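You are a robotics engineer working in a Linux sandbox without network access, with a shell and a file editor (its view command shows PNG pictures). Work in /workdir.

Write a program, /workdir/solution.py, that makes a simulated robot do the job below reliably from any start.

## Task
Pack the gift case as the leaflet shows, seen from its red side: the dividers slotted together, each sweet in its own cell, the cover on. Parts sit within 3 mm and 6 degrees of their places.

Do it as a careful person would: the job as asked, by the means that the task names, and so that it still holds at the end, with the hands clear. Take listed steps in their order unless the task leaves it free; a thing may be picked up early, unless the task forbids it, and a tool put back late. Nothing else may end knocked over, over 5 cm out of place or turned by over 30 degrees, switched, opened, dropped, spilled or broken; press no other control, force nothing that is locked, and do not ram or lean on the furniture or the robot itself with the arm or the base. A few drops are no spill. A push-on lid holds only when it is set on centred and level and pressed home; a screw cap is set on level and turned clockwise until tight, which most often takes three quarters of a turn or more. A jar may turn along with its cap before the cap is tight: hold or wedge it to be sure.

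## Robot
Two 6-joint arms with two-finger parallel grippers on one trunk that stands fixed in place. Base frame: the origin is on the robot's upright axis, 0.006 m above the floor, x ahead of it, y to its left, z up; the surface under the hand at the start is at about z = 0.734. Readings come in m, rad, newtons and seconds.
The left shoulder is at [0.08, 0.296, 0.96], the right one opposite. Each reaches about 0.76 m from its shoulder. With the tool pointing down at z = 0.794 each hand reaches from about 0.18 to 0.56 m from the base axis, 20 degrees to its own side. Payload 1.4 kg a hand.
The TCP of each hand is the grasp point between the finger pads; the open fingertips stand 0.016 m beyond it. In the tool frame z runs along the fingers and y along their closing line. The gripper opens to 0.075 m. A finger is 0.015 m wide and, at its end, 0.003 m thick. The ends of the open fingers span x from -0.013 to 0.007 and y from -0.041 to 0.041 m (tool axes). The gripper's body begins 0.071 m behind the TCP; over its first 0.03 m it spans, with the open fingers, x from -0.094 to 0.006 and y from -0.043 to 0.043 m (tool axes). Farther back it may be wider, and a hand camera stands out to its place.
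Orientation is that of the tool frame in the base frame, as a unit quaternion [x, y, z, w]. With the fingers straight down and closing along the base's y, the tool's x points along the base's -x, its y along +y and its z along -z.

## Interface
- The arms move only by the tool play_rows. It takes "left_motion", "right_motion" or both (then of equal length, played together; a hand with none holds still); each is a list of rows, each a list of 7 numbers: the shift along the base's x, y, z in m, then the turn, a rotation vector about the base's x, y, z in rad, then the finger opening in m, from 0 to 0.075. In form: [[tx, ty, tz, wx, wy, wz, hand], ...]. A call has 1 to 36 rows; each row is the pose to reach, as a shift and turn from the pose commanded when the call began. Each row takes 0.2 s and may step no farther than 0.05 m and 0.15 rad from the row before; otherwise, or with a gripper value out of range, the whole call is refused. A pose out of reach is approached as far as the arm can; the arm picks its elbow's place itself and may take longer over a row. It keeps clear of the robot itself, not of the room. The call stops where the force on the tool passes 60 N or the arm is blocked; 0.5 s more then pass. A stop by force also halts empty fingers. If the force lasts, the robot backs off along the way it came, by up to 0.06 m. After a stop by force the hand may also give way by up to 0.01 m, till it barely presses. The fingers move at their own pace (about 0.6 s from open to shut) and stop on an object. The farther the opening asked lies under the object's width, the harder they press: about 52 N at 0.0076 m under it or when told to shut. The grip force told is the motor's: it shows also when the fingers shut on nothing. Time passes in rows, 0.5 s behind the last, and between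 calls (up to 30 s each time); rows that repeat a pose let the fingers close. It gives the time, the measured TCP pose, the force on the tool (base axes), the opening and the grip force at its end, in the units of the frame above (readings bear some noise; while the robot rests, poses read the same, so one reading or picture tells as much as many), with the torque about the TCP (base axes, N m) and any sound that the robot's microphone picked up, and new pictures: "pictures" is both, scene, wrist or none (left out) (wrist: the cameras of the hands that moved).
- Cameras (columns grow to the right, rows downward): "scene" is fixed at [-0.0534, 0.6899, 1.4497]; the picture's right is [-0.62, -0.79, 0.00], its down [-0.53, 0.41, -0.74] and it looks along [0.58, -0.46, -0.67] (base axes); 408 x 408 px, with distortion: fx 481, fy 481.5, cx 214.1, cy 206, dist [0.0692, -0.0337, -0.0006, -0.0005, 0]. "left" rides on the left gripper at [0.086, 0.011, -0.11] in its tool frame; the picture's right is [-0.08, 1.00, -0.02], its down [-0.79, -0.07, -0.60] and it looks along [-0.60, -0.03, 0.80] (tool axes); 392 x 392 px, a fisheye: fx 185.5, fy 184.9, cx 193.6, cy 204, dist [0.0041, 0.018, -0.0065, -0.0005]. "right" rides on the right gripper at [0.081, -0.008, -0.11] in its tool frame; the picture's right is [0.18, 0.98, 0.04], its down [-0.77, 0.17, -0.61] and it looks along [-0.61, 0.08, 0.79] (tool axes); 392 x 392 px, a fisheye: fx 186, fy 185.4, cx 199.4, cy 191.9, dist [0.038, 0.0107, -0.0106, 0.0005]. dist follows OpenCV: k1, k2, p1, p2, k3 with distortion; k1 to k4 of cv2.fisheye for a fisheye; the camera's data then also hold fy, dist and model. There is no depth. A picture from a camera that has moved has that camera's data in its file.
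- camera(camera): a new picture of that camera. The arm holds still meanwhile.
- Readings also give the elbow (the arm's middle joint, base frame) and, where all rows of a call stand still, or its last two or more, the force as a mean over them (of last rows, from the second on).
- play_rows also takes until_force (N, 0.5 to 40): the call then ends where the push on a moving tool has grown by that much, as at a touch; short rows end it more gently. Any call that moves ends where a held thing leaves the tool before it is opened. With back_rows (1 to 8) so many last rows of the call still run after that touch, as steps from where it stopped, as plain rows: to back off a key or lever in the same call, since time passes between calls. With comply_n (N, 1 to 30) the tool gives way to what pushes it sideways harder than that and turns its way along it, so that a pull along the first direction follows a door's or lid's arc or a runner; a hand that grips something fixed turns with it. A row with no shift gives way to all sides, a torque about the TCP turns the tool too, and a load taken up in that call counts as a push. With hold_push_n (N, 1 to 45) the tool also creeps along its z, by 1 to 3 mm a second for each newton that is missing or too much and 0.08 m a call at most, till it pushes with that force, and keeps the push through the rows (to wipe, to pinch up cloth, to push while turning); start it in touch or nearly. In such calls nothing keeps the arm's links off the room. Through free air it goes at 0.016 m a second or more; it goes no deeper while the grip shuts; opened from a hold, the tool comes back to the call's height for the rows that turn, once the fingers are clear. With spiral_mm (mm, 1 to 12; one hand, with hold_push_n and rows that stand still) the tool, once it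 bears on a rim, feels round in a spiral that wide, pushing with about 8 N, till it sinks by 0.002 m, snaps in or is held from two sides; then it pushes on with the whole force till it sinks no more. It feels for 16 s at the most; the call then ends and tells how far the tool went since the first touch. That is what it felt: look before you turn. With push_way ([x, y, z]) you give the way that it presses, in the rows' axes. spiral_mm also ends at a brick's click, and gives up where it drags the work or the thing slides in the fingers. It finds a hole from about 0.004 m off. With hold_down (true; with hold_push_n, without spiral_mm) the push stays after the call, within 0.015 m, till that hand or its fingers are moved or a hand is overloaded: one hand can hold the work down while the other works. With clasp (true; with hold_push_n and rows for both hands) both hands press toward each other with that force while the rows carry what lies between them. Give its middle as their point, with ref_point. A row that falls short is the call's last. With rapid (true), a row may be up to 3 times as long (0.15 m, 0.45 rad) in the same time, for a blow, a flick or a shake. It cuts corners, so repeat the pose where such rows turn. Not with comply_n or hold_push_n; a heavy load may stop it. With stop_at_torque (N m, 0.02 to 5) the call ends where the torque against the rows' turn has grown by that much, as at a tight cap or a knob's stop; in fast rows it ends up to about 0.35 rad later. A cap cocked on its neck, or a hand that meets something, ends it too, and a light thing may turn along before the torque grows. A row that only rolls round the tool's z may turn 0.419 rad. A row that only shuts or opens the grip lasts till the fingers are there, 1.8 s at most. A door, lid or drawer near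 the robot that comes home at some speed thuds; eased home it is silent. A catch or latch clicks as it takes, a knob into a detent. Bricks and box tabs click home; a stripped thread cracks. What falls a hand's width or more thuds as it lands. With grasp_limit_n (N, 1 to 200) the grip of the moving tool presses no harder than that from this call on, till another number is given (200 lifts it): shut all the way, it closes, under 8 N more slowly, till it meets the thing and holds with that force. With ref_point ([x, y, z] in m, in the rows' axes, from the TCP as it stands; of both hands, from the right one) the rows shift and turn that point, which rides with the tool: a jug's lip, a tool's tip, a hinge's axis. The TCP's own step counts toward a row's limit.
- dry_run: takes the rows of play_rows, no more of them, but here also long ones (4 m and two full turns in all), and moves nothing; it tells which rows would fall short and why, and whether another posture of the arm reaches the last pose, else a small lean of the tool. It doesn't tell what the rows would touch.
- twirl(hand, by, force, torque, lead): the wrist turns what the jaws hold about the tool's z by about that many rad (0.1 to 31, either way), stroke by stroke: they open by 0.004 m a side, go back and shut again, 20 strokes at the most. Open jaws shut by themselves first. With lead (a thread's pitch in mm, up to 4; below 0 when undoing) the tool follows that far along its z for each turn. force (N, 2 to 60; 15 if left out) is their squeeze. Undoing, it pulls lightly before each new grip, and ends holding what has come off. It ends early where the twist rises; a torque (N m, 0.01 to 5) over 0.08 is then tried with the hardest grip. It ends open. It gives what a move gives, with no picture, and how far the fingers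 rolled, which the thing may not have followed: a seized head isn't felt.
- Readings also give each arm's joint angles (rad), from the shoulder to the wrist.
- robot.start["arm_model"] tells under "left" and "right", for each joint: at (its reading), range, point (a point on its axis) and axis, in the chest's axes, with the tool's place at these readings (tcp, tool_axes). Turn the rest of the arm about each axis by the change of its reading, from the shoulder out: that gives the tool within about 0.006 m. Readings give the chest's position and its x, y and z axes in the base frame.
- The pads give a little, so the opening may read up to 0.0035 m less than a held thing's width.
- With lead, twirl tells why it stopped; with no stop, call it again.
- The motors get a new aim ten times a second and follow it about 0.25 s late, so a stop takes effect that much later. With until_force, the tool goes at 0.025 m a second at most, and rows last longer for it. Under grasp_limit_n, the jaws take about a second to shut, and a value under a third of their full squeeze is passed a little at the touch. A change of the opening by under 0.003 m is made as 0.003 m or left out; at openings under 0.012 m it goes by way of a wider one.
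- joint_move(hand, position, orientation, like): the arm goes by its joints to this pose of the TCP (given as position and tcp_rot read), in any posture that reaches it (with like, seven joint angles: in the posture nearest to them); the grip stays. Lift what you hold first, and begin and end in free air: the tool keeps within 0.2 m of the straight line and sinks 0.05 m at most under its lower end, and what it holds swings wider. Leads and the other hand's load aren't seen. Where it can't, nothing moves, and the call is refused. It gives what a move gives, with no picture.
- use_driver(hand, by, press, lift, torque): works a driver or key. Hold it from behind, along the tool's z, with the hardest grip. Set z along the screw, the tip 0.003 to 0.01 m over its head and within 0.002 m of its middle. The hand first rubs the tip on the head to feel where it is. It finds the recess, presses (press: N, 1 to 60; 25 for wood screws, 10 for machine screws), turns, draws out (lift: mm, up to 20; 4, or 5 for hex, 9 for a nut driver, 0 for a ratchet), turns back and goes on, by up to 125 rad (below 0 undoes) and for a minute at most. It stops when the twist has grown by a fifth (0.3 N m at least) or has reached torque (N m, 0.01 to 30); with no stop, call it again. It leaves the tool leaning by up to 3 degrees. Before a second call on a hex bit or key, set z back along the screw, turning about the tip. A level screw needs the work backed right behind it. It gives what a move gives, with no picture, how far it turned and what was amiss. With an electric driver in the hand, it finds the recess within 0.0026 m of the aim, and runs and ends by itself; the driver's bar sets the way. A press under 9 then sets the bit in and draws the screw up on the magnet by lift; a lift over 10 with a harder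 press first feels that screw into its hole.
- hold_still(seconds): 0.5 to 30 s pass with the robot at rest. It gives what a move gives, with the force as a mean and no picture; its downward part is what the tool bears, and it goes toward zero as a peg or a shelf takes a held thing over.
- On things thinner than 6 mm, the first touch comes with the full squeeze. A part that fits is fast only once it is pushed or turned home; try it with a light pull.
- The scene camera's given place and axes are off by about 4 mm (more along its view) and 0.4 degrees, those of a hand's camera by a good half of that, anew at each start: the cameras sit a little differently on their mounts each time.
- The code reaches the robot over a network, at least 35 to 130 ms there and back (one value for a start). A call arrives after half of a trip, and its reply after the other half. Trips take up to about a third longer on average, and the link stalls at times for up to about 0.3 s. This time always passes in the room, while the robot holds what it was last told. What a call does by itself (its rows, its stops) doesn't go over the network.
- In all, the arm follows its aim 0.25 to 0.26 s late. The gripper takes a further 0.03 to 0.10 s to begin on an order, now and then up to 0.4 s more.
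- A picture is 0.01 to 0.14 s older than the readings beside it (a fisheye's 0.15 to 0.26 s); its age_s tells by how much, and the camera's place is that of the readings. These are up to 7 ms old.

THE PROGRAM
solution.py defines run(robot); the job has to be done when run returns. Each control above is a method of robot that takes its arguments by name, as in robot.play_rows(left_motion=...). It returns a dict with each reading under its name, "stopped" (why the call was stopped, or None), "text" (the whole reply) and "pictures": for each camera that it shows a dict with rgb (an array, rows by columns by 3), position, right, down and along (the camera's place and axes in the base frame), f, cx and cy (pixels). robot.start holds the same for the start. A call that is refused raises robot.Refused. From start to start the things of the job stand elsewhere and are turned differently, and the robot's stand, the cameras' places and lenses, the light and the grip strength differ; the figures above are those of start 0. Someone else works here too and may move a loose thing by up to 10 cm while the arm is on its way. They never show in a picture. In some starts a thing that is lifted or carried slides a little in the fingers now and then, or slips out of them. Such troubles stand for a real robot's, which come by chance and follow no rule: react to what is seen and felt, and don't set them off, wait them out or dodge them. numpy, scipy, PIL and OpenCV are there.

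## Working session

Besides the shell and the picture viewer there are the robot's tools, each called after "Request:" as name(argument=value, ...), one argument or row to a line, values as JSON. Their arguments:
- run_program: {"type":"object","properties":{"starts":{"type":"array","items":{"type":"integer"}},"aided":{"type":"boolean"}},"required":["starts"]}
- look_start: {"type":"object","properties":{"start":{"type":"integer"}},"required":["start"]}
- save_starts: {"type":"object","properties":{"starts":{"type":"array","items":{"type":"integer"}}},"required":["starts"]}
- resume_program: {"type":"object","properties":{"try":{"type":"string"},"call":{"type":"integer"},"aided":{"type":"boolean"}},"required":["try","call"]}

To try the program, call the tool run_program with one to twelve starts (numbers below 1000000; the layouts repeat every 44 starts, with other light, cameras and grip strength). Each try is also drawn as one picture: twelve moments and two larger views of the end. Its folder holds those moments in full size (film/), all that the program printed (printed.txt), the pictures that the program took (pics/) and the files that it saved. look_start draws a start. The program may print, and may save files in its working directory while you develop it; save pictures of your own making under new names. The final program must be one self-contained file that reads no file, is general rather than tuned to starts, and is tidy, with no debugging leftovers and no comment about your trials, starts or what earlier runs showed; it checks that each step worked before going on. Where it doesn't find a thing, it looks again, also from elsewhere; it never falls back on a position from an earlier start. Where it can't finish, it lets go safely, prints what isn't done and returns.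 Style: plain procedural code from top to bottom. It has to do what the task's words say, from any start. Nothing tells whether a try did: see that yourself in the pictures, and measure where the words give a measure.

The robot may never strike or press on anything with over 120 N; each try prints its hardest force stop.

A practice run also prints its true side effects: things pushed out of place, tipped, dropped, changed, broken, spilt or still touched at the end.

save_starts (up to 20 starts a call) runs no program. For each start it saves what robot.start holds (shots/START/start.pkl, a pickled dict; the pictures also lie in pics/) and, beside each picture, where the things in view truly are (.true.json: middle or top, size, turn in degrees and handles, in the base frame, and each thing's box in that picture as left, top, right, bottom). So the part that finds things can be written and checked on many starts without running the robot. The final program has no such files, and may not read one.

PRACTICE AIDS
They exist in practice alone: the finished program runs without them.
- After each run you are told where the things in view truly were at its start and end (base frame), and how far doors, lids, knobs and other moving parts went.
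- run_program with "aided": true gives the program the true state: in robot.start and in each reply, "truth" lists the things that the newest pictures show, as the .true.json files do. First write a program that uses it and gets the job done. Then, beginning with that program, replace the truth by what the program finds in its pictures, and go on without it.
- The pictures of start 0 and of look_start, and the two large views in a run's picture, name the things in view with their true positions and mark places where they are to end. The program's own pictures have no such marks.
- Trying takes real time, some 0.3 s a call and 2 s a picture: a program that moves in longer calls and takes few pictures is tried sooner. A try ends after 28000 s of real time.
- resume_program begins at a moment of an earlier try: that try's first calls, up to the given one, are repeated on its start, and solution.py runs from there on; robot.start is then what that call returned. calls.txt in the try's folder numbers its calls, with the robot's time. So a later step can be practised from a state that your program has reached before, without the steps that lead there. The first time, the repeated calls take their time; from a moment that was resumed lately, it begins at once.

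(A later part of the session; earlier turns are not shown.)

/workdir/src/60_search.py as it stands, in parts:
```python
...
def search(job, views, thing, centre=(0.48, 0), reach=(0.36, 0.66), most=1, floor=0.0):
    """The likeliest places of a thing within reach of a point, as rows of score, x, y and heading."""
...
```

```bash
cd /workdir && ls runs/036_start0; cat runs/036_start0/printed.txt | head; for s in 20 7 25 9 36 0 34 2; do echo "== $s"; grep -E "\] (result \(|STEP)" runs/036_start$s/dbg.txt | cut -c1-130; done
```

```text
calls.txt
dbg.txt
film
film.png
log.pkl
mov.pkl
pics
printed.txt
solution.py
== 20
[0] STEP finding the parts
[30] STEP green divider
[69] STEP green divider
[128] STEP gold divider
[165] STEP gold divider
[197] STEP back row of sweets
[200] result (2, 2) 12 [-79.3 284.9   3.9] 338.2 ('jam b', [-77.5, 279.8, 16.1], 0)
[239] result (2, 2) 12 [ 54.8 -54.9   5.8] 1.735 ('jam b', [56.0, -54.9, 17.2], 0)
[272] result (2, 2) 12 [ 56.6 -57.5   5.8] 1.264 ('jam b', [57.0, -57.0, 17.2], 0)
[275] result (2, 1) 11 [ 31.9 257.8   4.1] 238.7 ('punch', [32.3, 252.9, 18.3], 0)
[318] result (2, 1) 11 [57.6 -1.3  5.8] 1.732 ('punch', [58.1, -1.1, 19.4], 0)
[370] result (2, 1) 11 [56.9  1.4  5.8] 1.485 ('punch', [56.0, 1.1, 19.4], 0)
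[373] result (2, 0) 10 [ 94.2 371.7   4. ] 293.1 ('beehi', [93.6, 366.9, 20.4], 0)
[410] result (2, 0) 10 [56.5 55.8  5.8] 0.5061 ('beehi', [56.0, 56.0, 20.4], 0)
[410] STEP middle row of sweets
[412] result (1, 2) 11 [-16.6 324.7   4.1] 351.7 ('punch', [-16.1, 320.7, 18.3], 0)
[467] result (1, 2) 11 [ -1.6 -55.8   5.8] 1.535 ('punch', [-1.1, -56.0, 19.4], 0)
[470] result (1, 1) 14 [-11.9 410.6   3.9] 379.2 ('marzi', [-11.8, 405.7, 19.4], 0)
[510] result (1, 1) 14 [-0.  -0.6  5.8] 0.5967 ('marzi', [0.0, -1.1, 19.4], 0)
[513] result (1, 0) 13 [ 85.2 290.4   4.2] 230.1 ('rum b', [85.0, 286.2, 19.4], 0)
[553] result (1, 0) 13 [-0.6 56.1  5.8] 0.6079 ('rum b', [-1.1, 54.9, 20.4], 0)
[553] STEP front row of sweets
[555] result (0, 2) 10 [-18.2 248.3   4.1] 283.4 ('beehi', [-18.3, 244.3, 20.4], 0)
[601] result (0, 2) 10 [-55.6 -52.7   5.8] 3.269 ('beehi', [-56.0, -54.9, 20.4], 0)
[643] result (0, 2) 10 [-56.6 -54.3   5.8] 1.825 ('beehi', [-57.0, -56.0, 20.4], 0)
[646] result (0, 1) 13 [-80.7 336.9   4.2] 311.9 ('rum b', [-81.8, 331.4, 19.4], 0)
[687] result (0, 1) 13 [-56.9   1.2   5.8] 1.292 ('rum b', [-58.1, 0.0, 20.4], 0)
[689] result (0, 0) 12 [-68.9 401.7   4.1] 319.4 ('jam b', [-69.9, 397.1, 16.1], 0)
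[747] result (0, 0) 12 [-55.1  55.    5.8] 1.512 ('jam b', [-56.0, 53.8, 17.2], 0)
[747] STEP last check of the packing
[758] result (0, 0) 12 [-55.6  54.9   5.8] 1.299 ('jam b', [-56.0, 53.8, 17.2], 0)
[760] result (0, 1) 13 [-57.    0.9   5.8] 1.116 ('rum b', [-58.1, 0.0, 20.4], 0)
[762] result (0, 2) 10 [-56.4 -54.    5.8] 1.986 ('beehi', [-57.0, -56.0, 20.4], 0)
[764] result (1, 0) 13 [-1.  55.3  5.8] 1.241 ('rum b', [-2.2, 56.0, 20.4], 0)
[766] result (1, 1) 14 [ 0.3 -0.5  5.8] 0.5534 ('marzi', [0.0, -1.1, 19.4], 0)
[768] result (1, 2) 11 [ -1.3 -55.5   5.8] 1.312 ('punch', [-1.1, -56.0, 19.4], 0)
[770] result (2, 0) 10 [56.7 55.8  5.8] 0.6288 ('beehi', [56.0, 56.0, 20.4], 0)
[772] result (2, 1) 11 [57.6  1.8  5.8] 2.083 ('punch', [56.0, 1.1, 19.4], 0)
[774] result (2, 2) 12 [ 56.7 -57.    5.8] 0.8707 ('jam b', [57.0, -57.0, 17.2], 0)
[774] STEP cover
== 7
[0] STEP finding the parts
[30] STEP green divider
[72] STEP green divider
[108] STEP gold divider
[141] STEP gold divider
[182] STEP back row of sweets
[184] result (2, 2) 12 [-80.  252.9   4.1] 356.7 ('jam b', [-78.1, 249.5, 15.0], 0)
[228] result (2, 2) 12 [ 57.2 -56.7   5.8] 1.14 ('jam b', [57.2, -56.6, 16.9], 0)
[230] result (2, 1) 11 [ -5.1 184.5   4.2] 205.2 ('punch', [-6.4, 183.6, 17.8], 0)
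[270] result (2, 1) 11 [54.7  1.3  5.8] 2.102 ('punch', [53.7, 1.9, 18.8], 0)
[307] result (2, 1) 11 [57.2 -0.4  5.8] 1.1 ('punch', [56.3, -1.1, 18.8], 0)
[309] result (2, 0) 10 [-25.  274.1   4.1] 245.5 ('beehi', [-23.4, 271.0, 18.8], 0)
[345] result (2, 0) 10 [57.  55.4  5.8] 1.131 ('beehi', [56.5, 55.3, 20.7], 0)
[345] STEP middle row of sweets
[347] result (1, 2) 11 [-90.9 339.    4.1] 428.3 ('punch', [-87.7, 336.4, 17.8], 0)
[396] result (1, 2) 11 [  1.5 -56.4   5.8] 1.548 ('punch', [0.8, -56.4, 18.8], 0)
[398] result (1, 1) 14 [-39.4 379.3   4. ] 402.8 ('marzi', [-38.6, 375.2, 17.8], 0)
[439] result (1, 1) 14 [-1.2  1.1  5.8] 1.697 ('marzi', [-1.8, 1.0, 18.8], 0)
[441] result (1, 0) 13 [ -8.2 233.1   3.9] 187.1 ('rum b', [-7.6, 230.7, 18.8], 0)
[474] result (1, 0) 13 [ 1.2 57.   5.8] 1.536 ('rum b', [1.1, 56.3, 19.7], 0)
[474] STEP front row of sweets
[476] result (0, 2) 10 [ 25.3 365.2   4.2] 453.7 ('beehi', [25.5, 360.6, 18.8], 0)
[514] result (0, 2) 10 [-56.1 -54.1   5.8] 2.19 ('beehi', [-56.4, -53.4, 19.7], 0)
[548] result (0, 2) 10 [-57.8 -54.1   5.8] 2.81 ('beehi', [-58.2, -52.4, 19.7], 0)
[581] result (0, 2) 10 [-55.5 -55.    5.8] 1.493 ('beehi', [-55.4, -53.5, 20.7], 0)
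[583] result (0, 1) 13 [ 71.7 272.2   3.9] 318.2 ('rum b', [66.0, 272.0, 18.8], 0)
[620] result (0, 1) 13 [-58.8   0.4   5.8] 2.772 ('rum b', [-58.2, 1.2, 19.7], 0)
[651] result (0, 1) 13 [-56.1   0.7   5.8] 0.7911 ('rum b', [-56.3, 2.0, 19.7], 0)
[653] result (0, 0) 12 [-120.4  298.9    4.1] 265.6 ('jam b', [-117.9, 297.6, 15.0], 0)
[687] result (0, 0) 12 [-56.4  56.    5.8] 0.3248 ('jam b', [-56.2, 57.5, 16.9], 0)
[687] STEP last check of the packing
[697] result (0, 0) 12 [-56.3  55.9   5.8] 0.3482 ('jam b', [-56.2, 57.5, 16.9], 0)
[699] result (0, 1) 13 [-56.    0.4   5.8] 0.4199 ('rum b', [-56.3, 2.0, 19.7], 0)
[701] result (0, 2) 10 [-55.3 -55.    5.8] 1.563 ('beehi', [-55.4, -53.5, 20.7], 0)
[703] result (1, 0) 13 [ 0.8 56.4  5.8] 0.9062 ('rum b', [1.1, 57.3, 19.7], 0)
[705] result (1, 1) 14 [-1.3  1.1  5.8] 1.757 ('marzi', [-1.8, 2.0, 18.8], 0)
[707] result (1, 2) 11 [  1.2 -56.3   5.8] 1.246 ('punch', [0.9, -55.5, 18.8], 0)
[709] result (2, 0) 10 [57.4 55.1  5.8] 1.732 ('beehi', [56.5, 56.3, 19.7], 0)
[711] result (2, 1) 11 [56.6 -0.4  5.8] 0.5911 ('punch', [56.4, -0.1, 18.8], 0)
[713] result (2, 2) 12 [ 57.3 -56.7   5.8] 1.254 ('jam b', [57.2, -55.6, 16.9], 0)
[713] STEP cover
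== 25
[0] STEP finding the parts
[31] STEP green divider
[68] STEP green divider
[134] STEP gold divider
[167] STEP gold divider
[202] STEP back row of sweets
[205] result (2, 0) 10 [  50.1 -271.7    4. ] 320.4 ('beehi', [45.0, -267.7, 19.3], 0)
[243] result (2, 0) 10 [55.  56.9  5.8] 1.318 ('beehi', [55.0, 55.7, 20.3], 0)
[246] result (2, 1) 11 [  53.1 -334.7    4. ] 327.3 ('punch', [48.4, -331.6, 17.3], 0)
[297] result (2, 1) 11 [54.1 -1.3  5.8] 2.442 ('punch', [54.1, -1.5, 18.3], 0)
[328] result (2, 1) 11 [55.5 -0.2  5.8] 0.6983 ('punch', [56.2, -0.8, 18.3], 0)
[331] result (2, 2) 12 [ 156.2 -393.6    3.9] 344.4 ('jam b', [147.6, -390.9, 15.2], 0)
[375] result (2, 2) 12 [ 54.5 -55.5   5.8] 1.816 ('jam b', [54.5, -54.8, 16.3], 0)
[408] result (2, 2) 12 [ 56.  -55.9   5.8] 0.369 ('jam b', [56.5, -56.0, 16.3], 0)
[408] STEP middle row of sweets
[430] result (1, 0) 13 [ 109.2 -319.3    4.1] 383.2 ('rum b', [108.2, -312.9, 18.3], 0)
[473] result (1, 0) 13 [-0.3 56.7  5.8] 0.5481 ('rum b', [-1.2, 56.3, 19.3], 0)
[476] result (1, 1) 14 [  75.3 -446.3    4. ] 443.5 ('marzi', [76.6, -438.4, 18.3], 0)
[515] result (1, 1) 14 [-1.3 -0.1  5.8] 1.245 ('marzi', [-2.0, 0.2, 19.3], 0)
[518] result (1, 2) 11 [ 160.7 -481.1    4.3] 445.2 ('punch', [156.6, -465.2, 17.3], 0)
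[531] result (1, 2) 11 [ 157.5 -474.     4.3] 437.7 ('punch', [156.6, -465.2, 17.3], 0)
[567] result (1, 2) 11 [ -1.6 -55.7   5.8] 1.628 ('punch', [-0.7, -55.1, 18.3], 0)
[567] STEP front row of sweets
[570] result (0, 0) 12 [  10.9 -401.1    4.1] 453.2 ('jam b', [14.7, -395.1, 15.2], 0)
[612] result (0, 0) 12 [-54.8  56.8   5.8] 1.547 ('jam b', [-55.3, 56.9, 16.3], 0)
[615] result (0, 1) 13 [ 186.2 -305.6    3.9] 382.5 ('rum b', [182.2, -299.2, 18.3], 0)
[652] result (0, 1) 13 [-55.8  -1.7   5.8] 1.719 ('rum b', [-55.4, -2.3, 19.3], 0)
[688] result (0, 1) 13 [-56.2  -0.    5.8] 0.04074 ('rum b', [-56.2, -0.2, 19.3], 0)
[691] result (0, 2) 10 [ 106.8 -373.     4.1] 349.3 ('beehi', [106.6, -366.9, 19.3], 0)
[728] result (0, 2) 10 [-55.8 -54.4   5.8] 1.824 ('beehi', [-55.8, -54.4, 20.3], 0)
[767] result (0, 2) 10 [-56.7 -56.8   5.8] 0.7659 ('beehi', [-57.1, -57.4, 20.3], 0)
[767] STEP last check of the packing
[779] result (0, 0) 12 [-54.4  56.1   5.8] 1.75 ('jam b', [-55.3, 56.9, 16.3], 0)
[781] result (0, 1) 13 [-56.2   0.    5.8] 0.0381 ('rum b', [-56.2, -0.2, 19.3], 0)
[783] result (0, 2) 10 [-57.4 -56.9   5.8] 1.342 ('beehi', [-57.1, -57.4, 20.3], 0)
[785] result (1, 0) 13 [-0.1 56.5  5.8] 0.2929 ('rum b', [-0.1, 57.3, 19.3], 0)
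[787] result (1, 1) 14 [-1.3 -0.2  5.8] 1.286 ('marzi', [-2.0, 0.2, 19.3], 0)
[789] result (1, 2) 11 [ -2.1 -55.7   5.8] 2.103 ('punch', [-1.7, -55.0, 18.3], 0)
[791] result (2, 0) 10 [55.3 57.1  5.8] 1.283 ('beehi', [54.1, 57.7, 20.3], 0)
[793] result (2, 1) 11 [55.1  0.1  5.8] 1.11 ('punch', [55.3, 1.3, 18.3], 0)
[795] result (2, 2) 12 [ 55.7 -56.5   5.8] 0.5338 ('jam b', [56.5, -56.0, 16.3], 0)
[795] STEP cover
== 9
[0] STEP finding the parts
[30] STEP green divider
[66] STEP green divider
[104] STEP gold divider
[141] STEP gold divider
[176] STEP back row of sweets
[179] result (2, 2) 12 [-168.1  234.9    3.9] 381.3 ('jam b', [-167.7, 234.0, 15.3], 0)
[229] result (2, 2) 12 [ 54.8 -55.5   5.8] 1.678 ('jam b', [54.7, -54.7, 17.3], 0)
[232] result (2, 1) 11 [-51.5 202.6   3.9] 238.5 ('punch', [-50.9, 201.7, 17.3], 0)
[272] result (2, 1) 11 [-52.8 201.    3.9] 237.6 ('punch', [-52.7, 200.7, 17.3], 0)
[342] result (2, 1) 11 [55.1  1.9  5.8] 2.32 ('punch', [54.6, 2.9, 19.2], 0)
[420] result (2, 1) 11 [55.7 -0.3  5.8] 0.5617 ('punch', [55.7, 0.0, 19.2], 0)
[423] result (2, 0) 10 [-50.3 311.4   4.1] 287.9 ('beehi', [-48.9, 310.3, 19.2], 0)
[465] result (2, 0) 10 [55.4 57.8  5.8] 1.898 ('beehi', [54.6, 57.6, 20.1], 0)
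[502] result (2, 0) 10 [58.4 56.8  5.8] 2.366 ('beehi', [57.5, 56.8, 20.1], 0)
[541] result (2, 0) 10 [55.9 56.7  5.8] 0.6538 ('beehi', [53.6, 57.5, 20.1], 0)
[541] STEP middle row of sweets
[544] result (1, 2) 11 [-89.8 261.5   3.9] 343.8 ('punch', [-89.4, 260.2, 17.3], 0)
[586] result (1, 2) 11 [ -0.2 -56.7   5.8] 0.5834 ('punch', [-2.8, -56.8, 19.2], 0)
[589] result (1, 1) 14 [-104.9  188.5    3.9] 224.4 ('marzi', [-103.9, 187.4, 18.2], 0)
[632] result (1, 1) 14 [ 0.1 -0.2  5.8] 0.2527 ('marzi', [-1.0, -0.1, 19.2], 0)
[635] result (1, 0) 13 [-129.3  291.6    3.9] 279.5 ('rum b', [-128.4, 289.8, 19.2], 0)
[676] result (1, 0) 13 [ 0.5 56.3  5.8] 0.5436 ('rum b', [-0.1, 56.6, 20.1], 0)
[676] STEP front row of sweets
[679] result (0, 2) 10 [ 11.6 302.6   4.2] 380.3 ('beehi', [11.0, 301.9, 19.2], 0)
[723] result (0, 2) 10 [-53.2 -54.6   5.8] 3.574 ('beehi', [-53.8, -54.6, 20.1], 0)
[756] result (0, 2) 10 [-54.8 -56.1   5.8] 1.463 ('beehi', [-55.6, -55.7, 20.1], 0)
[759] result (0, 1) 13 [-13.6 244.8   3.9] 259 ('rum b', [-14.7, 243.9, 19.2], 0)
[799] result (0, 1) 13 [-53.1  -1.1   5.8] 3.406 ('rum b', [-53.7, -0.9, 20.1], 0)
[812] result (0, 1) 13 [-53.8  -1.6   5.8] 2.991 ('rum b', [-53.7, -0.9, 20.1], 0)
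[845] result (0, 1) 13 [-55.8   1.    5.8] 1.071 ('rum b', [-54.8, 1.0, 20.1], 0)
[848] result (0, 0) 12 [-99.2 338.    3.6] 297 ('jam b', [-98.2, 336.5, 15.3], 0)
[897] result (0, 0) 12 [-52.1  56.    5.8] 4.274 ('jam b', [-51.9, 56.8, 17.3], 0)
[964] result (0, 0) 12 [-54.4  57.5   5.8] 2.291 ('jam b', [-53.9, 57.6, 17.3], 0)
[1004] result (0, 0) 12 [-54.3  56.7   5.8] 2.038 ('jam b', [-53.8, 56.7, 17.3], 0)
[1041] result (0, 0) 12 [-56.   56.4   5.8] 0.3637 ('jam b', [-55.7, 56.6, 17.3], 0)
[1041] STEP last check of the packing
[1051] result (0, 0) 12 [-56.   56.5   5.8] 0.413 ('jam b', [-55.7, 56.6, 17.3], 0)
[1053] result (0, 1) 13 [-55.6   0.8   5.8] 1.083 ('rum b', [-54.8, 1.0, 20.1], 0)
[1055] result (0, 2) 10 [-55.1 -56.2   5.8] 1.19 ('beehi', [-54.7, -55.6, 20.1], 0)
[1057] result (1, 0) 13 [ 0.8 56.3  5.8] 0.8007 ('rum b', [0.8, 57.6, 20.1], 0)
[1059] result (1, 1) 14 [-0.1 -0.2  5.8] 0.2475 ('marzi', [0.0, 0.0, 19.2], 0)
[1061] result (1, 2) 11 [ -0.2 -56.6   5.8] 0.467 ('punch', [-1.8, -56.7, 19.2], 0)
[1063] result (2, 0) 10 [55.5 56.9  5.8] 1.039 ('beehi', [54.6, 57.6, 20.1], 0)
[1065] result (2, 1) 11 [57.9 -0.4  5.8] 1.875 ('punch', [56.6, 0.1, 19.2], 0)
[1067] result (2, 2) 12 [ 55.4 -55.1   5.8] 1.445 ('jam b', [55.6, -54.7, 17.3], 0)
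[1067] STEP cover
== 36
[0] STEP finding the parts
[31] STEP green divider
[71] STEP green divider
[109] STEP gold divider
[143] STEP gold divider
[182] STEP back row of sweets
[185] result (2, 2) 12 [-159.4  394.4    4.2] 481.2 ('jam b', [-158.1, 394.1, 15.5], 0)
[225] result (2, 2) 12 [ 54.3 -54.1   5.8] 2.756 ('jam b', [54.6, -54.2, 16.5], 0)
[266] result (2, 2) 12 [ 54.9 -56.    5.8] 1.253 ('jam b', [55.7, -56.2, 16.5], 0)
[268] result (2, 1) 11 [ 19.5 377.5   4.2] 365.6 ('punch', [18.2, 376.4, 17.6], 0)
[308] result (2, 1) 11 [52.9 -1.   5.8] 3.293 ('punch', [52.9, -0.4, 18.6], 0)
[349] result (2, 1) 11 [56.3 -1.1  5.8] 1.018 ('punch', [56.0, -1.3, 18.6], 0)
[351] result (2, 0) 10 [-94.3 398.6   4.1] 361.1 ('beehi', [-95.1, 397.5, 19.6], 0)
[388] result (2, 0) 10 [55.3 55.8  5.8] 0.9091 ('beehi', [54.1, 56.6, 20.7], 0)
[388] STEP middle row of sweets
[390] result (1, 2) 11 [-53.9 210.2   3.9] 262.3 ('punch', [-54.1, 210.7, 17.6], 0)
[431] result (1, 2) 11 [  0.1 -56.8   5.8] 0.5751 ('punch', [-0.2, -57.0, 18.6], 0)
[433] result (1, 1) 14 [-166.4  244.8    4.1] 285.8 ('marzi', [-165.3, 244.4, 18.6], 0)
[474] result (1, 1) 14 [ 1.1 -0.2  5.8] 1.079 ('marzi', [1.0, 0.1, 19.6], 0)
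[476] result (1, 0) 13 [  6.4 205.6   4.1] 144.4 ('rum b', [4.3, 205.5, 18.6], 0)
[519] result (1, 0) 13 [-2.3 55.8  5.8] 2.254 ('rum b', [-2.9, 55.8, 19.6], 0)
[556] result (1, 0) 13 [ 1.4 55.7  5.8] 1.379 ('rum b', [1.3, 56.0, 19.6], 0)
[556] STEP front row of sweets
[558] result (0, 2) 10 [-71.  290.5   4. ] 334.9 ('beehi', [-72.1, 290.3, 19.6], 0)
[600] result (0, 2) 10 [-57.7 -56.4   5.8] 1.508 ('beehi', [-59.3, -56.0, 20.7], 0)
[602] result (0, 1) 13 [ 23.5 293.2   4.2] 293.3 ('rum b', [20.0, 292.6, 18.6], 0)
[639] result (0, 1) 13 [-57.1   0.5   5.8] 0.9507 ('rum b', [-57.1, 1.2, 19.6], 0)
[641] result (0, 0) 12 [-166.4  312.7    4.2] 269.4 ('jam b', [-164.9, 312.8, 15.5], 0)
[690] result (0, 0) 12 [-56.   56.4   5.8] 0.3102 ('jam b', [-56.8, 57.2, 16.5], 0)
[690] STEP last check of the packing
[742] result (0, 0) 12 [-56.2  57.1   5.8] 0.9132 ('jam b', [-55.8, 57.2, 16.5], 0)
[744] result (0, 1) 13 [-56.9   1.    5.8] 1.167 ('rum b', [-57.1, 1.2, 19.6], 0)
[746] result (0, 2) 10 [-58.2 -56.    5.8] 1.963 ('beehi', [-58.3, -55.9, 20.7], 0)
[748] result (1, 0) 13 [ 0.7 58.7  5.8] 2.474 ('rum b', [2.1, 58.2, 19.6], 0)
[761] result (1, 0) 13 [ 0.5 58.8  5.8] 2.59 ('rum b', [2.1, 58.2, 19.6], 0)
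[800] result (1, 0) 13 [-0.7 54.4  5.8] 1.909 ('rum b', [0.4, 53.9, 19.6], 0)
[802] result (1, 1) 14 [ 0.5 -0.2  5.8] 0.5606 ('marzi', [1.1, -1.0, 19.6], 0)
[804] result (1, 2) 11 [ -0.3 -56.    5.8] 0.348 ('punch', [-0.2, -57.0, 18.6], 0)
[806] result (2, 0) 10 [54.7 56.6  5.8] 1.522 ('beehi', [55.1, 56.7, 20.7], 0)
[808] result (2, 1) 11 [56.1 -0.7  5.8] 0.6731 ('punch', [56.0, -1.3, 18.6], 0)
[810] result (2, 2) 12 [ 55.  -55.4   5.8] 1.427 ('jam b', [55.7, -56.2, 16.5], 0)
[810] STEP cover
== 0
[0] STEP finding the parts
[30] STEP green divider
[122] STEP green divider
[159] STEP gold divider
[224] STEP gold divider
[261] STEP back row of sweets
[265] result (2, 2) 12 [-68.5 278.6   4. ] 342.5 ('jam b', [-66.5, 277.2, 15.7], 0)
[300] result (2, 2) 12 [ 57.8 -58.1   5.8] 2.377 ('jam b', [58.1, -57.6, 16.7], 0)
[339] result (2, 2) 12 [ 57.3 -57.5   5.8] 1.646 ('jam b', [57.0, -57.5, 16.7], 0)
[341] result (2, 1) 11 [-46.9 211.5   4. ] 225.6 ('punch', [-45.1, 210.8, 17.8], 0)
[410] result (2, 1) 11 [-46.9 211.7   3.8] 225.8 ('punch', [-45.1, 210.8, 17.8], 0)
[495] result (2, 1) 11 [55.4  0.5  5.8] 0.9187 ('punch', [54.7, 0.6, 18.8], 0)
[497] result (2, 0) 10 [-124.5  272.9    4. ] 270.6 ('beehi', [-121.8, 271.4, 18.8], 0)
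[535] result (2, 0) 10 [57.  54.4  5.8] 1.84 ('beehi', [56.2, 55.1, 19.9], 0)
[576] result (2, 0) 10 [56.5 56.4  5.8] 0.3151 ('beehi', [55.4, 57.2, 19.9], 0)
[576] STEP middle row of sweets
[578] result (1, 2) 11 [-163.3  211.7    4. ] 300.6 ('punch', [-161.8, 210.4, 17.8], 0)
[629] result (1, 2) 11 [  0.6 -56.6   5.8] 0.6528 ('punch', [0.3, -56.8, 18.8], 0)
[631] result (1, 1) 14 [-186.5  268.1    4. ] 313.1 ('marzi', [-185.3, 267.6, 18.8], 0)
[665] result (1, 1) 14 [-0.   0.1  5.8] 0.1185 ('marzi', [-1.0, 0.1, 18.8], 0)
[669] result (1, 0) 13 [-85.1 304.3   4.1] 251.4 ('rum b', [-83.8, 303.1, 18.8], 0)
[704] result (1, 0) 13 [-1.6 57.4  5.8] 1.904 ('rum b', [-2.4, 57.0, 19.9], 0)
[741] result (1, 0) 13 [-0.9 57.5  5.8] 1.512 ('rum b', [-1.3, 57.9, 19.9], 0)
[741] STEP front row of sweets
[743] result (0, 2) 10 [-225.8  349.1    4.1] 422.5 ('beehi', [-225.1, 348.5, 18.8], 0)
[775] result (0, 2) 10 [-55.9 -57.2   5.8] 1.002 ('beehi', [-56.4, -56.1, 19.9], 0)
[777] result (0, 1) 13 [-224.8  206.3    4. ] 256.3 ('rum b', [-223.2, 206.4, 18.8], 0)
[817] result (0, 1) 13 [-56.5   1.    5.8] 0.9557 ('rum b', [-56.7, 0.7, 19.9], 0)
[819] result (0, 0) 12 [-126.5  331.     4.1] 272.8 ('jam b', [-126.1, 330.7, 15.7], 0)
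[868] result (0, 0) 12 [-55.9  57.7   5.8] 1.439 ('jam b', [-57.0, 57.5, 16.7], 0)
[868] STEP last check of the packing
[1062] result (0, 0) 12 [-56.4  57.    5.8] 0.7666 ('jam b', [-57.0, 57.5, 16.7], 0)
[1064] result (0, 1) 13 [-57.2   0.5   5.8] 1.119 ('rum b', [-56.8, -0.3, 19.9], 0)
[1066] result (0, 2) 10 [-56.1 -56.9   5.8] 0.6563 ('beehi', [-56.5, -57.1, 19.9], 0)
[1068] result (1, 0) 13 [-2.  60.1  5.8] 4.232 ('rum b', [-1.0, 60.0, 19.9], 0)
[1104] result (1, 0) 13 [-0.5 54.7  5.8] 1.532 ('rum b', [-2.4, 57.0, 19.9], 0)
[1106] result (1, 1) 14 [-0.2 -0.1  5.8] 0.2574 ('marzi', [0.0, 0.0, 18.8], 0)
[1108] result (1, 2) 11 [  0.6 -56.3   5.8] 0.6237 ('punch', [1.4, -56.9, 18.8], 0)
[1110] result (2, 0) 10 [55.6 56.7  5.8] 0.7467 ('beehi', [54.4, 57.4, 19.9], 0)
[1112] result (2, 1) 11 [55.2  0.4  5.8] 1.056 ('punch', [54.8, 1.6, 18.8], 0)
[1114] result (2, 2) 12 [ 57.1 -57.3   5.8] 1.362 ('jam b', [58.1, -57.6, 16.7], 0)
[1114] STEP cover
== 34
[0] STEP finding the parts
[30] STEP green divider
[67] STEP green divider
[102] STEP gold divider
[138] STEP gold divider
[174] STEP back row of sweets
[177] result (2, 2) 12 [-33.1 188.2   4.1] 270.9 ('jam b', [-31.7, 185.5, 16.2], 0)
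[219] result (2, 2) 12 [ 56.6 -57.1   5.8] 1.072 ('jam b', [57.4, -56.2, 17.2], 0)
[222] result (2, 1) 11 [-73.4 258.4   4. ] 301.1 ('punch', [-71.6, 255.0, 18.1], 0)
[291] result (2, 1) 11 [55.8 -0.9  5.8] 1.024 ('punch', [56.3, 0.1, 19.1], 0)
[294] result (2, 0) 10 [-12.  289.    4.1] 253 ('beehi', [-11.1, 284.9, 19.1], 0)
[296] result (2, 0) 10 [-12.9 289.1   4.1] 253.4 ('beehi', [-11.1, 284.9, 19.1], 0)
[338] result (2, 0) 10 [57.8 55.8  5.8] 1.75 ('beehi', [57.2, 56.5, 20.0], 0)
[374] result (2, 0) 10 [56.2 56.8  5.8] 0.6623 ('beehi', [55.2, 57.3, 20.0], 0)
[374] STEP middle row of sweets
[377] result (1, 2) 11 [ 25.9 237.6   4.1] 307.9 ('punch', [25.8, 236.2, 18.1], 0)
[411] result (1, 2) 11 [  1.4 -56.1   5.8] 1.482 ('punch', [2.0, -56.2, 19.1], 0)
[414] result (1, 1) 14 [100.9 218.2   3.8] 250.9 ('marzi', [98.4, 218.0, 18.1], 0)
[450] result (1, 1) 14 [1.3 1.1 5.8] 1.775 ('marzi', [0.9, 1.0, 19.1], 0)
[485] result (1, 1) 14 [ 0.9 -0.1  5.8] 0.9151 ('marzi', [1.0, 0.0, 19.1], 0)
[488] result (1, 0) 13 [ 68.8 368.7   4. ] 334 ('rum b', [65.7, 367.2, 19.1], 0)
[529] result (1, 0) 13 [ 2.8 56.   5.8] 2.911 ('rum b', [1.9, 55.5, 20.0], 0)
[568] result (1, 0) 13 [-0.4 55.7  5.8] 0.7161 ('rum b', [-1.0, 55.3, 20.0], 0)
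[568] STEP front row of sweets
[571] result (0, 2) 10 [ 10.6 336.4   4.1] 415.6 ('beehi', [10.1, 334.7, 19.1], 0)
[608] result (0, 2) 10 [-54.1 -59.7   5.8] 4.268 ('beehi', [-54.1, -61.1, 20.0], 0)
[648] result (0, 2) 10 [-56.  -56.    5.8] 0.3011 ('beehi', [-55.3, -56.4, 20.0], 0)
[651] result (0, 1) 13 [ 75.  258.5   3.7] 302.6 ('rum b', [72.4, 258.7, 19.1], 0)
[696] result (0, 1) 13 [-54.4  -0.7   5.8] 2.004 ('rum b', [-53.4, -0.9, 20.0], 0)
[733] result (0, 1) 13 [-55.5  -0.2   5.8] 0.705 ('rum b', [-54.4, -0.9, 20.0], 0)
[736] result (0, 0) 12 [-51.2 326.3   4. ] 281.9 ('jam b', [-53.2, 323.7, 16.2], 0)
[770] result (0, 0) 12 [-53.3  54.1   5.8] 3.743 ('jam b', [-52.5, 53.6, 17.2], 0)
[806] result (0, 0) 12 [-54.3  55.2   5.8] 2.264 ('jam b', [-53.5, 54.5, 17.2], 0)
[820] result (0, 0) 12 [-54.3  55.4   5.8] 2.21 ('jam b', [-53.5, 54.5, 17.2], 0)
[855] result (0, 0) 12 [-53.3  53.8   5.8] 3.973 ('jam b', [-52.5, 53.6, 17.2], 0)
[888] result (0, 0) 12 [-52.6  54.6   5.8] 4.085 ('jam b', [-52.5, 53.6, 17.2], 0)
[929] result (0, 0) 12 [-52.2  52.6   5.8] 5.637 ('jam b', [-51.4, 51.7, 17.2], 0)
[968] result (0, 0) 12 [-53.   53.8   5.8] 4.196 ('jam b', [-52.5, 53.6, 17.2], 0)
[1006] result (0, 0) 12 [-52.7  53.8   5.8] 4.395 ('jam b', [-52.5, 53.6, 17.2], 0)
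[1077] result (0, 0) 12 [-53.   53.7   5.8] 4.229 ('jam b', [-52.4, 52.6, 17.2], 0)
[1149] result (0, 0) 12 [-52.5  53.7   5.8] 4.594 ('jam b', [-52.4, 52.6, 17.2], 0)
[1220] result (0, 0) 12 [-52.7  54.2   5.8] 4.213 ('jam b', [-52.5, 53.6, 17.2], 0)
== 2
[0] STEP finding the parts
[30] STEP green divider
[171] STEP green divider
[210] STEP gold divider
[247] STEP gold divider
[285] STEP back row of sweets
[288] result (2, 2) 12 [-119.5  187.5    4. ] 292 ('jam b', [-113.1, 185.2, 16.4], 0)
[332] result (2, 2) 12 [ 53.6 -57.6   5.8] 2.883 ('jam b', [53.3, -58.0, 17.4], 0)
[362] result (2, 2) 12 [ 56.5 -56.2   5.8] 0.3178 ('jam b', [56.5, -56.2, 17.4], 0)
[365] result (2, 1) 11 [-33.  352.2   3.9] 353.1 ('punch', [-26.9, 348.2, 18.4], 0)
[430] result (2, 1) 11 [59.6 -1.8  5.8] 3.749 ('punch', [59.4, -1.1, 19.4], 0)
[501] result (2, 1) 11 [55.8 -0.5  5.8] 0.6482 ('punch', [55.4, 0.2, 19.4], 0)
[503] result (2, 0) 10 [-61.7 250.8   3.9] 221.3 ('beehi', [-56.5, 246.8, 19.4], 0)
[540] result (2, 0) 10 [59.1 53.4  5.8] 3.932 ('beehi', [58.0, 53.3, 20.4], 0)
[580] result (2, 0) 10 [55.1 55.7  5.8] 1.136 ('beehi', [55.1, 55.6, 20.4], 0)
[580] STEP middle row of sweets
[582] result (1, 2) 11 [ 37.1 224.1   4.1] 275.4 ('punch', [39.1, 221.7, 18.4], 0)
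[623] result (1, 2) 11 [  1.7 -56.7   5.8] 1.724 ('punch', [1.2, -56.4, 19.4], 0)
[636] result (1, 2) 11 [  2.2 -56.4   5.8] 2.154 ('punch', [1.2, -56.4, 19.4], 0)
[680] result (1, 2) 11 [  1.7 -54.5   5.8] 2.362 ('punch', [1.3, -54.4, 19.4], 0)
[721] result (1, 2) 11 [  1.2 -55.3   5.8] 1.417 ('punch', [0.3, -54.3, 19.4], 0)
[724] result (1, 1) 14 [-170.3  306.     4.1] 340.6 ('marzi', [-165.2, 304.6, 18.4], 0)
[767] result (1, 1) 14 [ 3.4 -2.6  5.8] 4.167 ('marzi', [2.9, -2.3, 19.4], 0)
[805] result (1, 1) 14 [1.6 1.4 5.8] 2.045 ('marzi', [0.2, 3.1, 19.4], 0)
[847] result (1, 1) 14 [-1.1  1.4  5.8] 1.687 ('marzi', [-1.9, 2.2, 19.4], 0)
[849] result (1, 0) 13 [-129.3  275.4    4. ] 247.3 ('rum b', [-124.4, 272.1, 19.4], 0)
[889] result (1, 0) 13 [ 2.  52.7  5.8] 3.931 ('rum b', [1.7, 53.2, 20.4], 0)
[930] result (1, 0) 13 [-0.7 56.   5.8] 0.7025 ('rum b', [-0.2, 55.4, 20.4], 0)
[930] STEP front row of sweets
[932] result (0, 2) 10 [-90.  353.6   4. ] 399.7 ('beehi', [-85.2, 349.2, 19.4], 0)
[975] result (0, 2) 10 [-55.6 -56.2   5.8] 0.6058 ('beehi', [-56.2, -56.5, 20.4], 0)
[978] result (0, 1) 13 [-14.8 303.8   3.9] 298.1 ('rum b', [-11.8, 300.0, 19.4], 0)
[1018] result (0, 1) 13 [-57.   -0.6   5.8] 0.9838 ('rum b', [-56.4, -0.2, 20.4], 0)
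[1020] result (0, 0) 12 [-28.4 210.5   4.1] 152.4 ('jam b', [-25.4, 207.7, 16.4], 0)
[1053] result (0, 0) 12 [-55.7  54.5   5.8] 1.717 ('jam b', [-55.6, 55.1, 17.4], 0)
[1088] result (0, 0) 12 [-55.4  55.9   5.8] 0.8396 ('jam b', [-54.5, 56.1, 17.4], 0)
[1088] STEP last check of the packing
[1100] result (0, 0) 12 [-55.4  55.9   5.8] 0.7906 ('jam b', [-54.5, 56.1, 17.4], 0)
[1102] result (0, 1) 13 [-56.2  -2.7   5.8] 2.614 ('rum b', [-56.4, -0.2, 20.4], 0)
[1139] result (0, 1) 13 [-54.2  -2.3   5.8] 2.988 ('rum b', [-55.3, 0.8, 20.4], 0)
[1177] result (0, 1) 13 [-57.5   2.5   5.8] 2.795 ('rum b', [-57.2, 3.0, 20.4], 0)
[1207] result (0, 1) 13 [-55.9  -0.1   5.8] 0.3535 ('rum b', [-55.4, -0.2, 20.4], 0)
[1210] result (0, 2) 10 [-55.4 -56.8   5.8] 0.9513 ('beehi', [-56.2, -56.5, 20.4], 0)
[1213] result (1, 0) 13 [-1.3 55.3  5.8] 1.506 ('rum b', [-0.2, 55.4, 20.4], 0)
[1215] result (1, 1) 14 [-1.1  1.1  5.8] 1.537 ('marzi', [-1.9, 2.2, 19.4], 0)
[1218] result (1, 2) 11 [  0.3 -55.5   5.8] 0.7377 ('punch', [-0.8, -55.3, 19.4], 0)
[1221] result (2, 0) 10 [54.9 54.4  5.8] 2.159 ('beehi', [54.0, 54.6, 20.4], 0)
[1223] result (2, 1) 11 [55.7 -1.1  5.8] 1.148 ('punch', [55.3, -0.8, 19.4], 0)
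[1226] result (2, 2) 12 [ 56.3 -55.2   5.8] 0.9719 ('jam b', [55.5, -56.1, 17.4], 0)
[1226] STEP cover
```

```bash
cd /workdir && cat > t26.py <<'E'
import sys,re,ast
import numpy as np
# per pinch: kind, sequence of (width/scale, mean squeeze)
names={10:'bee',11:'pun',12:'jam',13:'rum',14:'mar'}
kinds=sys.argv[1].split(',')
for r in sys.argv[2:]:
    kind=None; cur=[]; out=[]
    for l in open(r+'/dbg.txt'):
        m=re.match(r'\[(\d+)\] result \((\d), (\d)\) (\d+)',l)
        if m:
            if cur: out.append((kind,c0,cur))
            kind=names[int(m[4])]; cur=[]; c0=m[1]
        m=re.match(r'\[(\d+)\] squeeze (\S+) (\[.*\])',l)
        if m: cur.append(f"{float(m[2]):.1f}:{np.mean(ast.literal_eval(m[3])):.1f}")
        m=re.search(r'mv . (\w+)<put_sweet .* w (\S+) (\S+)',l)
        if m: cur.append(f"{m[3]}")
    if cur: out.append((kind,c0,cur))
    for k,c,cur in out:
        if k in kinds: print(r[-8:],k,c,' '.join(cur))
E
python3 t26.py pun runs/036_start*
```

```text
Traceback (most recent call last):
  File "/workdir/t26.py", line 11, in <module>
    if cur: out.append((kind,c0,cur))
                             ^^
NameError: name 'c0' is not defined
```

```bash
cd /workdir && python3 t26.py jam,mar runs/036_start*
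```

```text
Traceback (most recent call last):
  File "/workdir/t26.py", line 11, in <module>
    if cur: out.append((kind,c0,cur))
                             ^^
NameError: name 'c0' is not defined
```

```bash
cd /workdir && sed -i 's/kind=None; cur=\[\]; out=\[\]/kind=None; cur=[]; out=[]; c0=0/' t26.py && python3 t26.py pun runs/036_start*; python3 t26.py jam,mar runs/036_start*
```

```text
6_start0 pun 341 33.7:0.5 33.1:0.1 32.3:0.5 31.1:0.2 31.4:0.3 31.4:0.4 30.3:0.5
6_start0 pun 410 33.7:0.1 31.4:0.3 31.7:0.4 32.8:0.0 30.7:0.3 30.7:0.3 29.7:0.8 0.6 1.1 0.8 1 1.1 0.9 0.8 0.5 40.4:0.1
6_start0 pun 578 33.4:0.8 33.4:0.7 1 1.2 0.8 0.1 33.4:0.6 0.1 33.4:0.3 40.7:0.0
6_start2 pun 365 34.0:0.1 32.8:0.3 32.8:0.3 31.0:0.9 1.1 0.7 1 1.1 1.2 0.9 0.9 1.1 1.1 1 1.4 1.4 40.3:0.1
6_start2 pun 430 33.0:0.4 33.2:0.2 32.1:0.3 31.5:0.9 0.8 0.2 31.5:0.6 1.2 0.7 0.4 31.5:0.5 1.1 31.5:0.7 40.7:0.1
6_start2 pun 582 32.5:1.2 1.1 1.2 1 1.5 1.6 1.6 1 1.5 1 1.2 1 1.3 39.7:0.1
6_start2 pun 636 33.5:0.4 31.7:1.1 1.1 1.7 1.2 1.2 1.4 1.3 0.8 1.2 40.0:0.0
6_start2 pun 680 33.0:1.3 1.4 1.7 2.2 1.9 1.5 1.6 1.5 2.5 1.5 1.8 1.9 1.5 40.3:0.1
_start20 pun 275 32.8:1.0 1.5 0.3 32.8:1.0 0.8 1.3 0.7 0.7 1.2 40.3:0.1
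_start20 pun 318 32.7:0.6 32.2:1.0 1 1 1.2 1.3 0.7 1.3 1.2 0.8 0.8 1.8 1.3 1.3 40.6:0.1
_start20 pun 412 32.7:0.7 31.9:1.3 0.6 1.4 0.4 31.9:1.2 1.1 0.6 0.7 1.3 1.6 1.1 0.7 1.6 0.9 40.6:0.0
_start25 pun 246 33.8:1.4 0.2 33.8:1.1 1.4 0.9 0.7 1.2 0.4 33.8:1.1 1.2 0.6 0.8 0.6 1 0.9 40.1:0.1
_start25 pun 297 32.7:3.7 2.8 3.1 3.7 3 39.8:0.1
_start25 pun 531 34.2:2.1 2.4 1.8 2.2 1.7 1.7 40.0:0.1
_start34 pun 222 33.6:1.2 33.6:0.8 0.5 0.2 33.4:0.7 1 0.5 1.2 0.3 33.4:0.3 0.5 0.6 0.4 33.4:0.6 0.6 0 33.4:0.4 0.6 40.1:0.0
_start34 pun 377 32.2:1.5 1.2 1.7 1.3 1.4 2.4 39.9:0.1
_start36 pun 268 33.7:1.1 1.4 1 0.9 1.2 1.3 1.6 1.1 0.9 1.7 1.3 1.2 0.9 40.0:0.1
_start36 pun 308 34.0:0.5 32.1:2.2 2.2 2.6 2 2.4 2.4 2.3 40.5:0.1
_start36 pun 390 32.4:2.8 2.8 2.7 2.4 2.7 2.3 2.2 2.7 2.6 3.2 2.9 2.9 40.5:0.1
6_start7 pun 230 32.8:1.0 1.2 0.7 1.4 1.3 0.7 1 1.2 1.6 1.1 1.7 1 1 39.2:0.1
6_start7 pun 270 32.8:1.4 1.5 0.7 0.5 0.9 0.8 1.3 1.5 1.3 0.7 39.2:0.0
6_start7 pun 347 33.4:0.6 32.8:1.1 1.8 0.8 1.2 1 1.1 1 1 0.9 0.7 0.7 0.8 1.3 39.2:0.0
6_start9 pun 232 33.5:0.6 33.5:1.1 33.3:0.1
6_start9 pun 272 33.4:0.3 33.4:0.3 32.5:0.3 31.8:0.9 1.3 1.5 1 0.7 0.6 1.2 0.8 0.9 0.9 0.5 0.7 1.1 39.4:0.1
6_start9 pun 342 33.7:0.3 32.9:0.5 33.0:0.4 32.1:0.7 32.2:0.7 31.5:1.0 1.2 0.5 1 1.5 0.8 1.4 1 1 0.9 40.2:0.1
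6_start9 pun 544 33.4:0.9 0.5 0.8 0.8 0.8 1 1.8 0.8 1 1 1.1 1 0.7 0.5 39.4:0.0
6_start0 jam 265 35.0:1.4 2 1.6 2 1.4 1.5 1.4 1.3 40.0:0.1
6_start0 jam 300 34.7:3.2 2.9 3.9 3.4 2.9 3.2 3.3 3 3.4 3.6 2.8 3 39.7:0.1
6_start0 mar 631 34.4:1.1 1.4 1.5 1.1 1.1 1.1 39.8:0.1
6_start0 jam 819 34.6:0.0 33.9:2.3 3.1 2.4 2.2 2.5 2.2 2.5 2.5 2.1 2.4 2.8 2.9 1.8 3.3 2.2 40.2:0.0
6_start0 jam 868 13.6:0.1
6_start0 jam 1114 46.2:0.1 46.2:0.1
6_start2 jam 288 34.7:5.2 4.6 5.2 5.2 5.3 5.4 5.2 4.8 4.8 4.3 5.3 5.2 5.3 4.7 39.6:0.0
6_start2 jam 332 34.4:5.2 5 4.8 39.6:0.1
6_start2 mar 724 33.9:2.0 2.3 1.8 2 2.2 1.9 1.8 1.9 1.5 1.8 1.8 1.6 2.2 1.7 1.8 40.3:0.0
6_start2 mar 767 34.4:1.8 1.4 1.9 1.5 1.3 2.1 1.6 1.6 2.1 1.9 1.8 1.9 2 40.5:0.1
6_start2 mar 805 34.4:0.2 33.7:1.5 1.5 1.6 2.1 1.5 1.4 1.4 39.8:0.1
6_start2 jam 1020 34.9:2.1 2.3 1.7 1.6 2.4 1.9 40.0:0.1
6_start2 jam 1053 34.1:6.7 6.1 6.2 6.6 6.5 6.8 6.3 6.4 6.2 6.3 6.3 40.3:0.0
6_start2 jam 1226 46.2:0.0 46.2:0.1
_start20 jam 200 34.6:3.5 2.8 2.8 2.9 3.4 3.4 3 3.7 3.3 40.1:0.1
_start20 jam 239 34.1:6.1 6.2 6.8 6.3 6.1 6.4 40.4:0.0
_start20 mar 470 34.2:1.1 1.4 1.6 1.4 0.9 1.1 1.4 1.9 1.5 40.6:0.1
_start20 jam 689 34.9:0.1 34.9:0.0 34.0:5.1 5.4 5.8 5.5 5.6 5 4.8 5.5 5.8 4.8 5.2 5.3 5.1 40.3:0.1
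_start20 jam 774 48.3:0.1
_start25 jam 331 35.4:6.9 7 6.9 7.2 6.5 7.4 6.9 7 7.4 6.9 6.6 6.6 7.4 40.0:0.1
_start25 jam 375 34.5:10.0 9.9 10 10.5 10.2 10.2 9.9 9.9 40.8:0.1
_start25 mar 476 34.9:3.1 2.8 3 3.6 2.8 3 2.7 3 3.5 3.2 40.0:0.0
_start25 jam 570 34.9:5.0 5.2 4.6 4.9 4.7 4.7 5 4.5 5.4 5.3 5.2 5.4 5.3 40.0:0.0
_start25 jam 795 45.8:0.1
_start34 jam 177 35.2:1.3 1.7 0.7 1.5 1.2 0.9 1.1 1.9 1.3 0.9 1.1 1.6 39.9:0.1
_start34 mar 414 34.4:1.8 1.6 2.3 2.3 2.2 1.7 2 40.2:0.1
_start34 mar 450 34.4:1.6 1.7 1.5 1.7 1.3 1.4 1.9 1.6 1.7 1.8 40.2:0.1
_start34 jam 736 34.8:3.2 3.3 3 3 3.2 3.6 39.5:0.0
_start34 jam 770 34.4:4.2 4.4 4.3 4.4 4.1 4.5 4.4 39.3:0.1
_start34 jam 820 34.4:5.2 4.7 4.7 5.5 5.4 5.1 5.4 40.3:0.1
_start34 jam 855 34.4:5.1 4.7 5.4 5.2 5.7 40.3:0.1
_start34 jam 888 34.8:2.3 2.2 2.7 2.7 3 2.8 2.5 3 2.5 2.5 3.3 2.6 2.8 39.5:0.1
_start34 jam 929 34.4:2.9 3.3 3.4 2.9 2.9 3 3 2.4 3.4 2.5 2.7 2.9 2.1 40.1:0.0
_start34 jam 968 34.8:2.5 2.4 2.6 3.1 2.9 2.3 2.9 2.4 3 39.5:0.1
_start34 jam 1006 35.0:0.0 34.0:0.0 33.2:0.1 34.0:0.1 34.0:0.0 33.2:0.1 32.2:0.6
_start34 jam 1077 35.2:0.1 34.2:0.0 34.2:0.1 34.2:0.1 33.4:0.0 33.4:0.1 33.4:0.1
_start34 jam 1149 34.2:0.1 34.0:0.0 33.2:0.1 34.0:0.1 33.2:0.1 33.2:0.1 33.2:0.1
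_start34 jam 1220 35.2:0.1 33.2:0.0 34.0:0.0 34.0:0.0 33.2:0.1 33.2:0.1 33.2:0.1
_start36 jam 185 34.4:4.9 4.6 5 4.8 4.8 4.7 4.8 5.3 4.8 5.4 5.2 5.2 4.7 40.6:0.1
_start36 jam 225 34.9:2.2 2.3 1.9 2.4 1.8 2.3 1.8 2.5 2.1 1.8 2.2 2.3 1.9 39.7:0.1
_start36 mar 433 34.8:2.1 1.9 1.9 2.3 1.7 2 1.6 2.1 1.9 2.4 2.1 2.3 2.2 2.1 40.0:0.1
_start36 jam 641 35.1:0.3 34.3:6.4 6.1 6.4 6.3 6.2 6.2 6.4 5.9 5.7 5.9 5.9 6.4 6 40.3:0.0
_start36 jam 690 13.5:0.0
_start36 jam 810 46.5:0.0
6_start7 jam 184 35.2:3.0 3 3.5 2.5 3.4 3.4 3.6 2.7 3.4 3.3 3.3 3.4 3.1 3.5 40.0:0.1
6_start7 mar 398 33.8:1.5 1.3 1.8 1 1.1 1.9 1.8 1.4 1.4 1.6 1.3 1.1 39.5:0.0
6_start7 jam 653 35.2:2.1 2.4 2.3 2.2 2.1 2.3 2.2 2.2 39.9:0.1
6_start7 jam 713 42.7:0.1 43.0:0.1
6_start9 jam 179 35.4:0.0 34.3:5.2 5.8 5.2 4.9 4.9 4.9 5 5.3 5.4 5 5 5.3 4.9 40.1:0.0
6_start9 mar 589 34.7:1.7 1.7 1.6 1.3 1.6 1.5 1.9 1.7 1.9 1.5 1.8 1.6 1.9 2 39.6:0.1
6_start9 jam 848 35.2:0.1 34.5:1.5 2.3 1.5 1.5 1.1 1.4 1.8 2 1.4 1.7 1.6 1.6 1.4 40.2:0.1
6_start9 jam 897 34.6:0.8 0.2 34.6:0.4 0.2 34.6:0.7 0.2 34.6:0.6 0.3 34.6:0.5 0.5 0.1 34.6:0.5 0.6 1.4 0.8 0.5 0.6 0.7 39.5:0.0
6_start9 jam 964 34.6:4.9 5.3 4.9 4.6 4.9 4.5 5.5 4.7 4.3 4.5 4.6 4.9 4.9 39.4:0.1
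6_start9 jam 1004 34.3:3.1 3.1 3.3 3.8 3.1 3.8 2.8 40.0:0.0
6_start9 jam 1067 43.0:0.1
```

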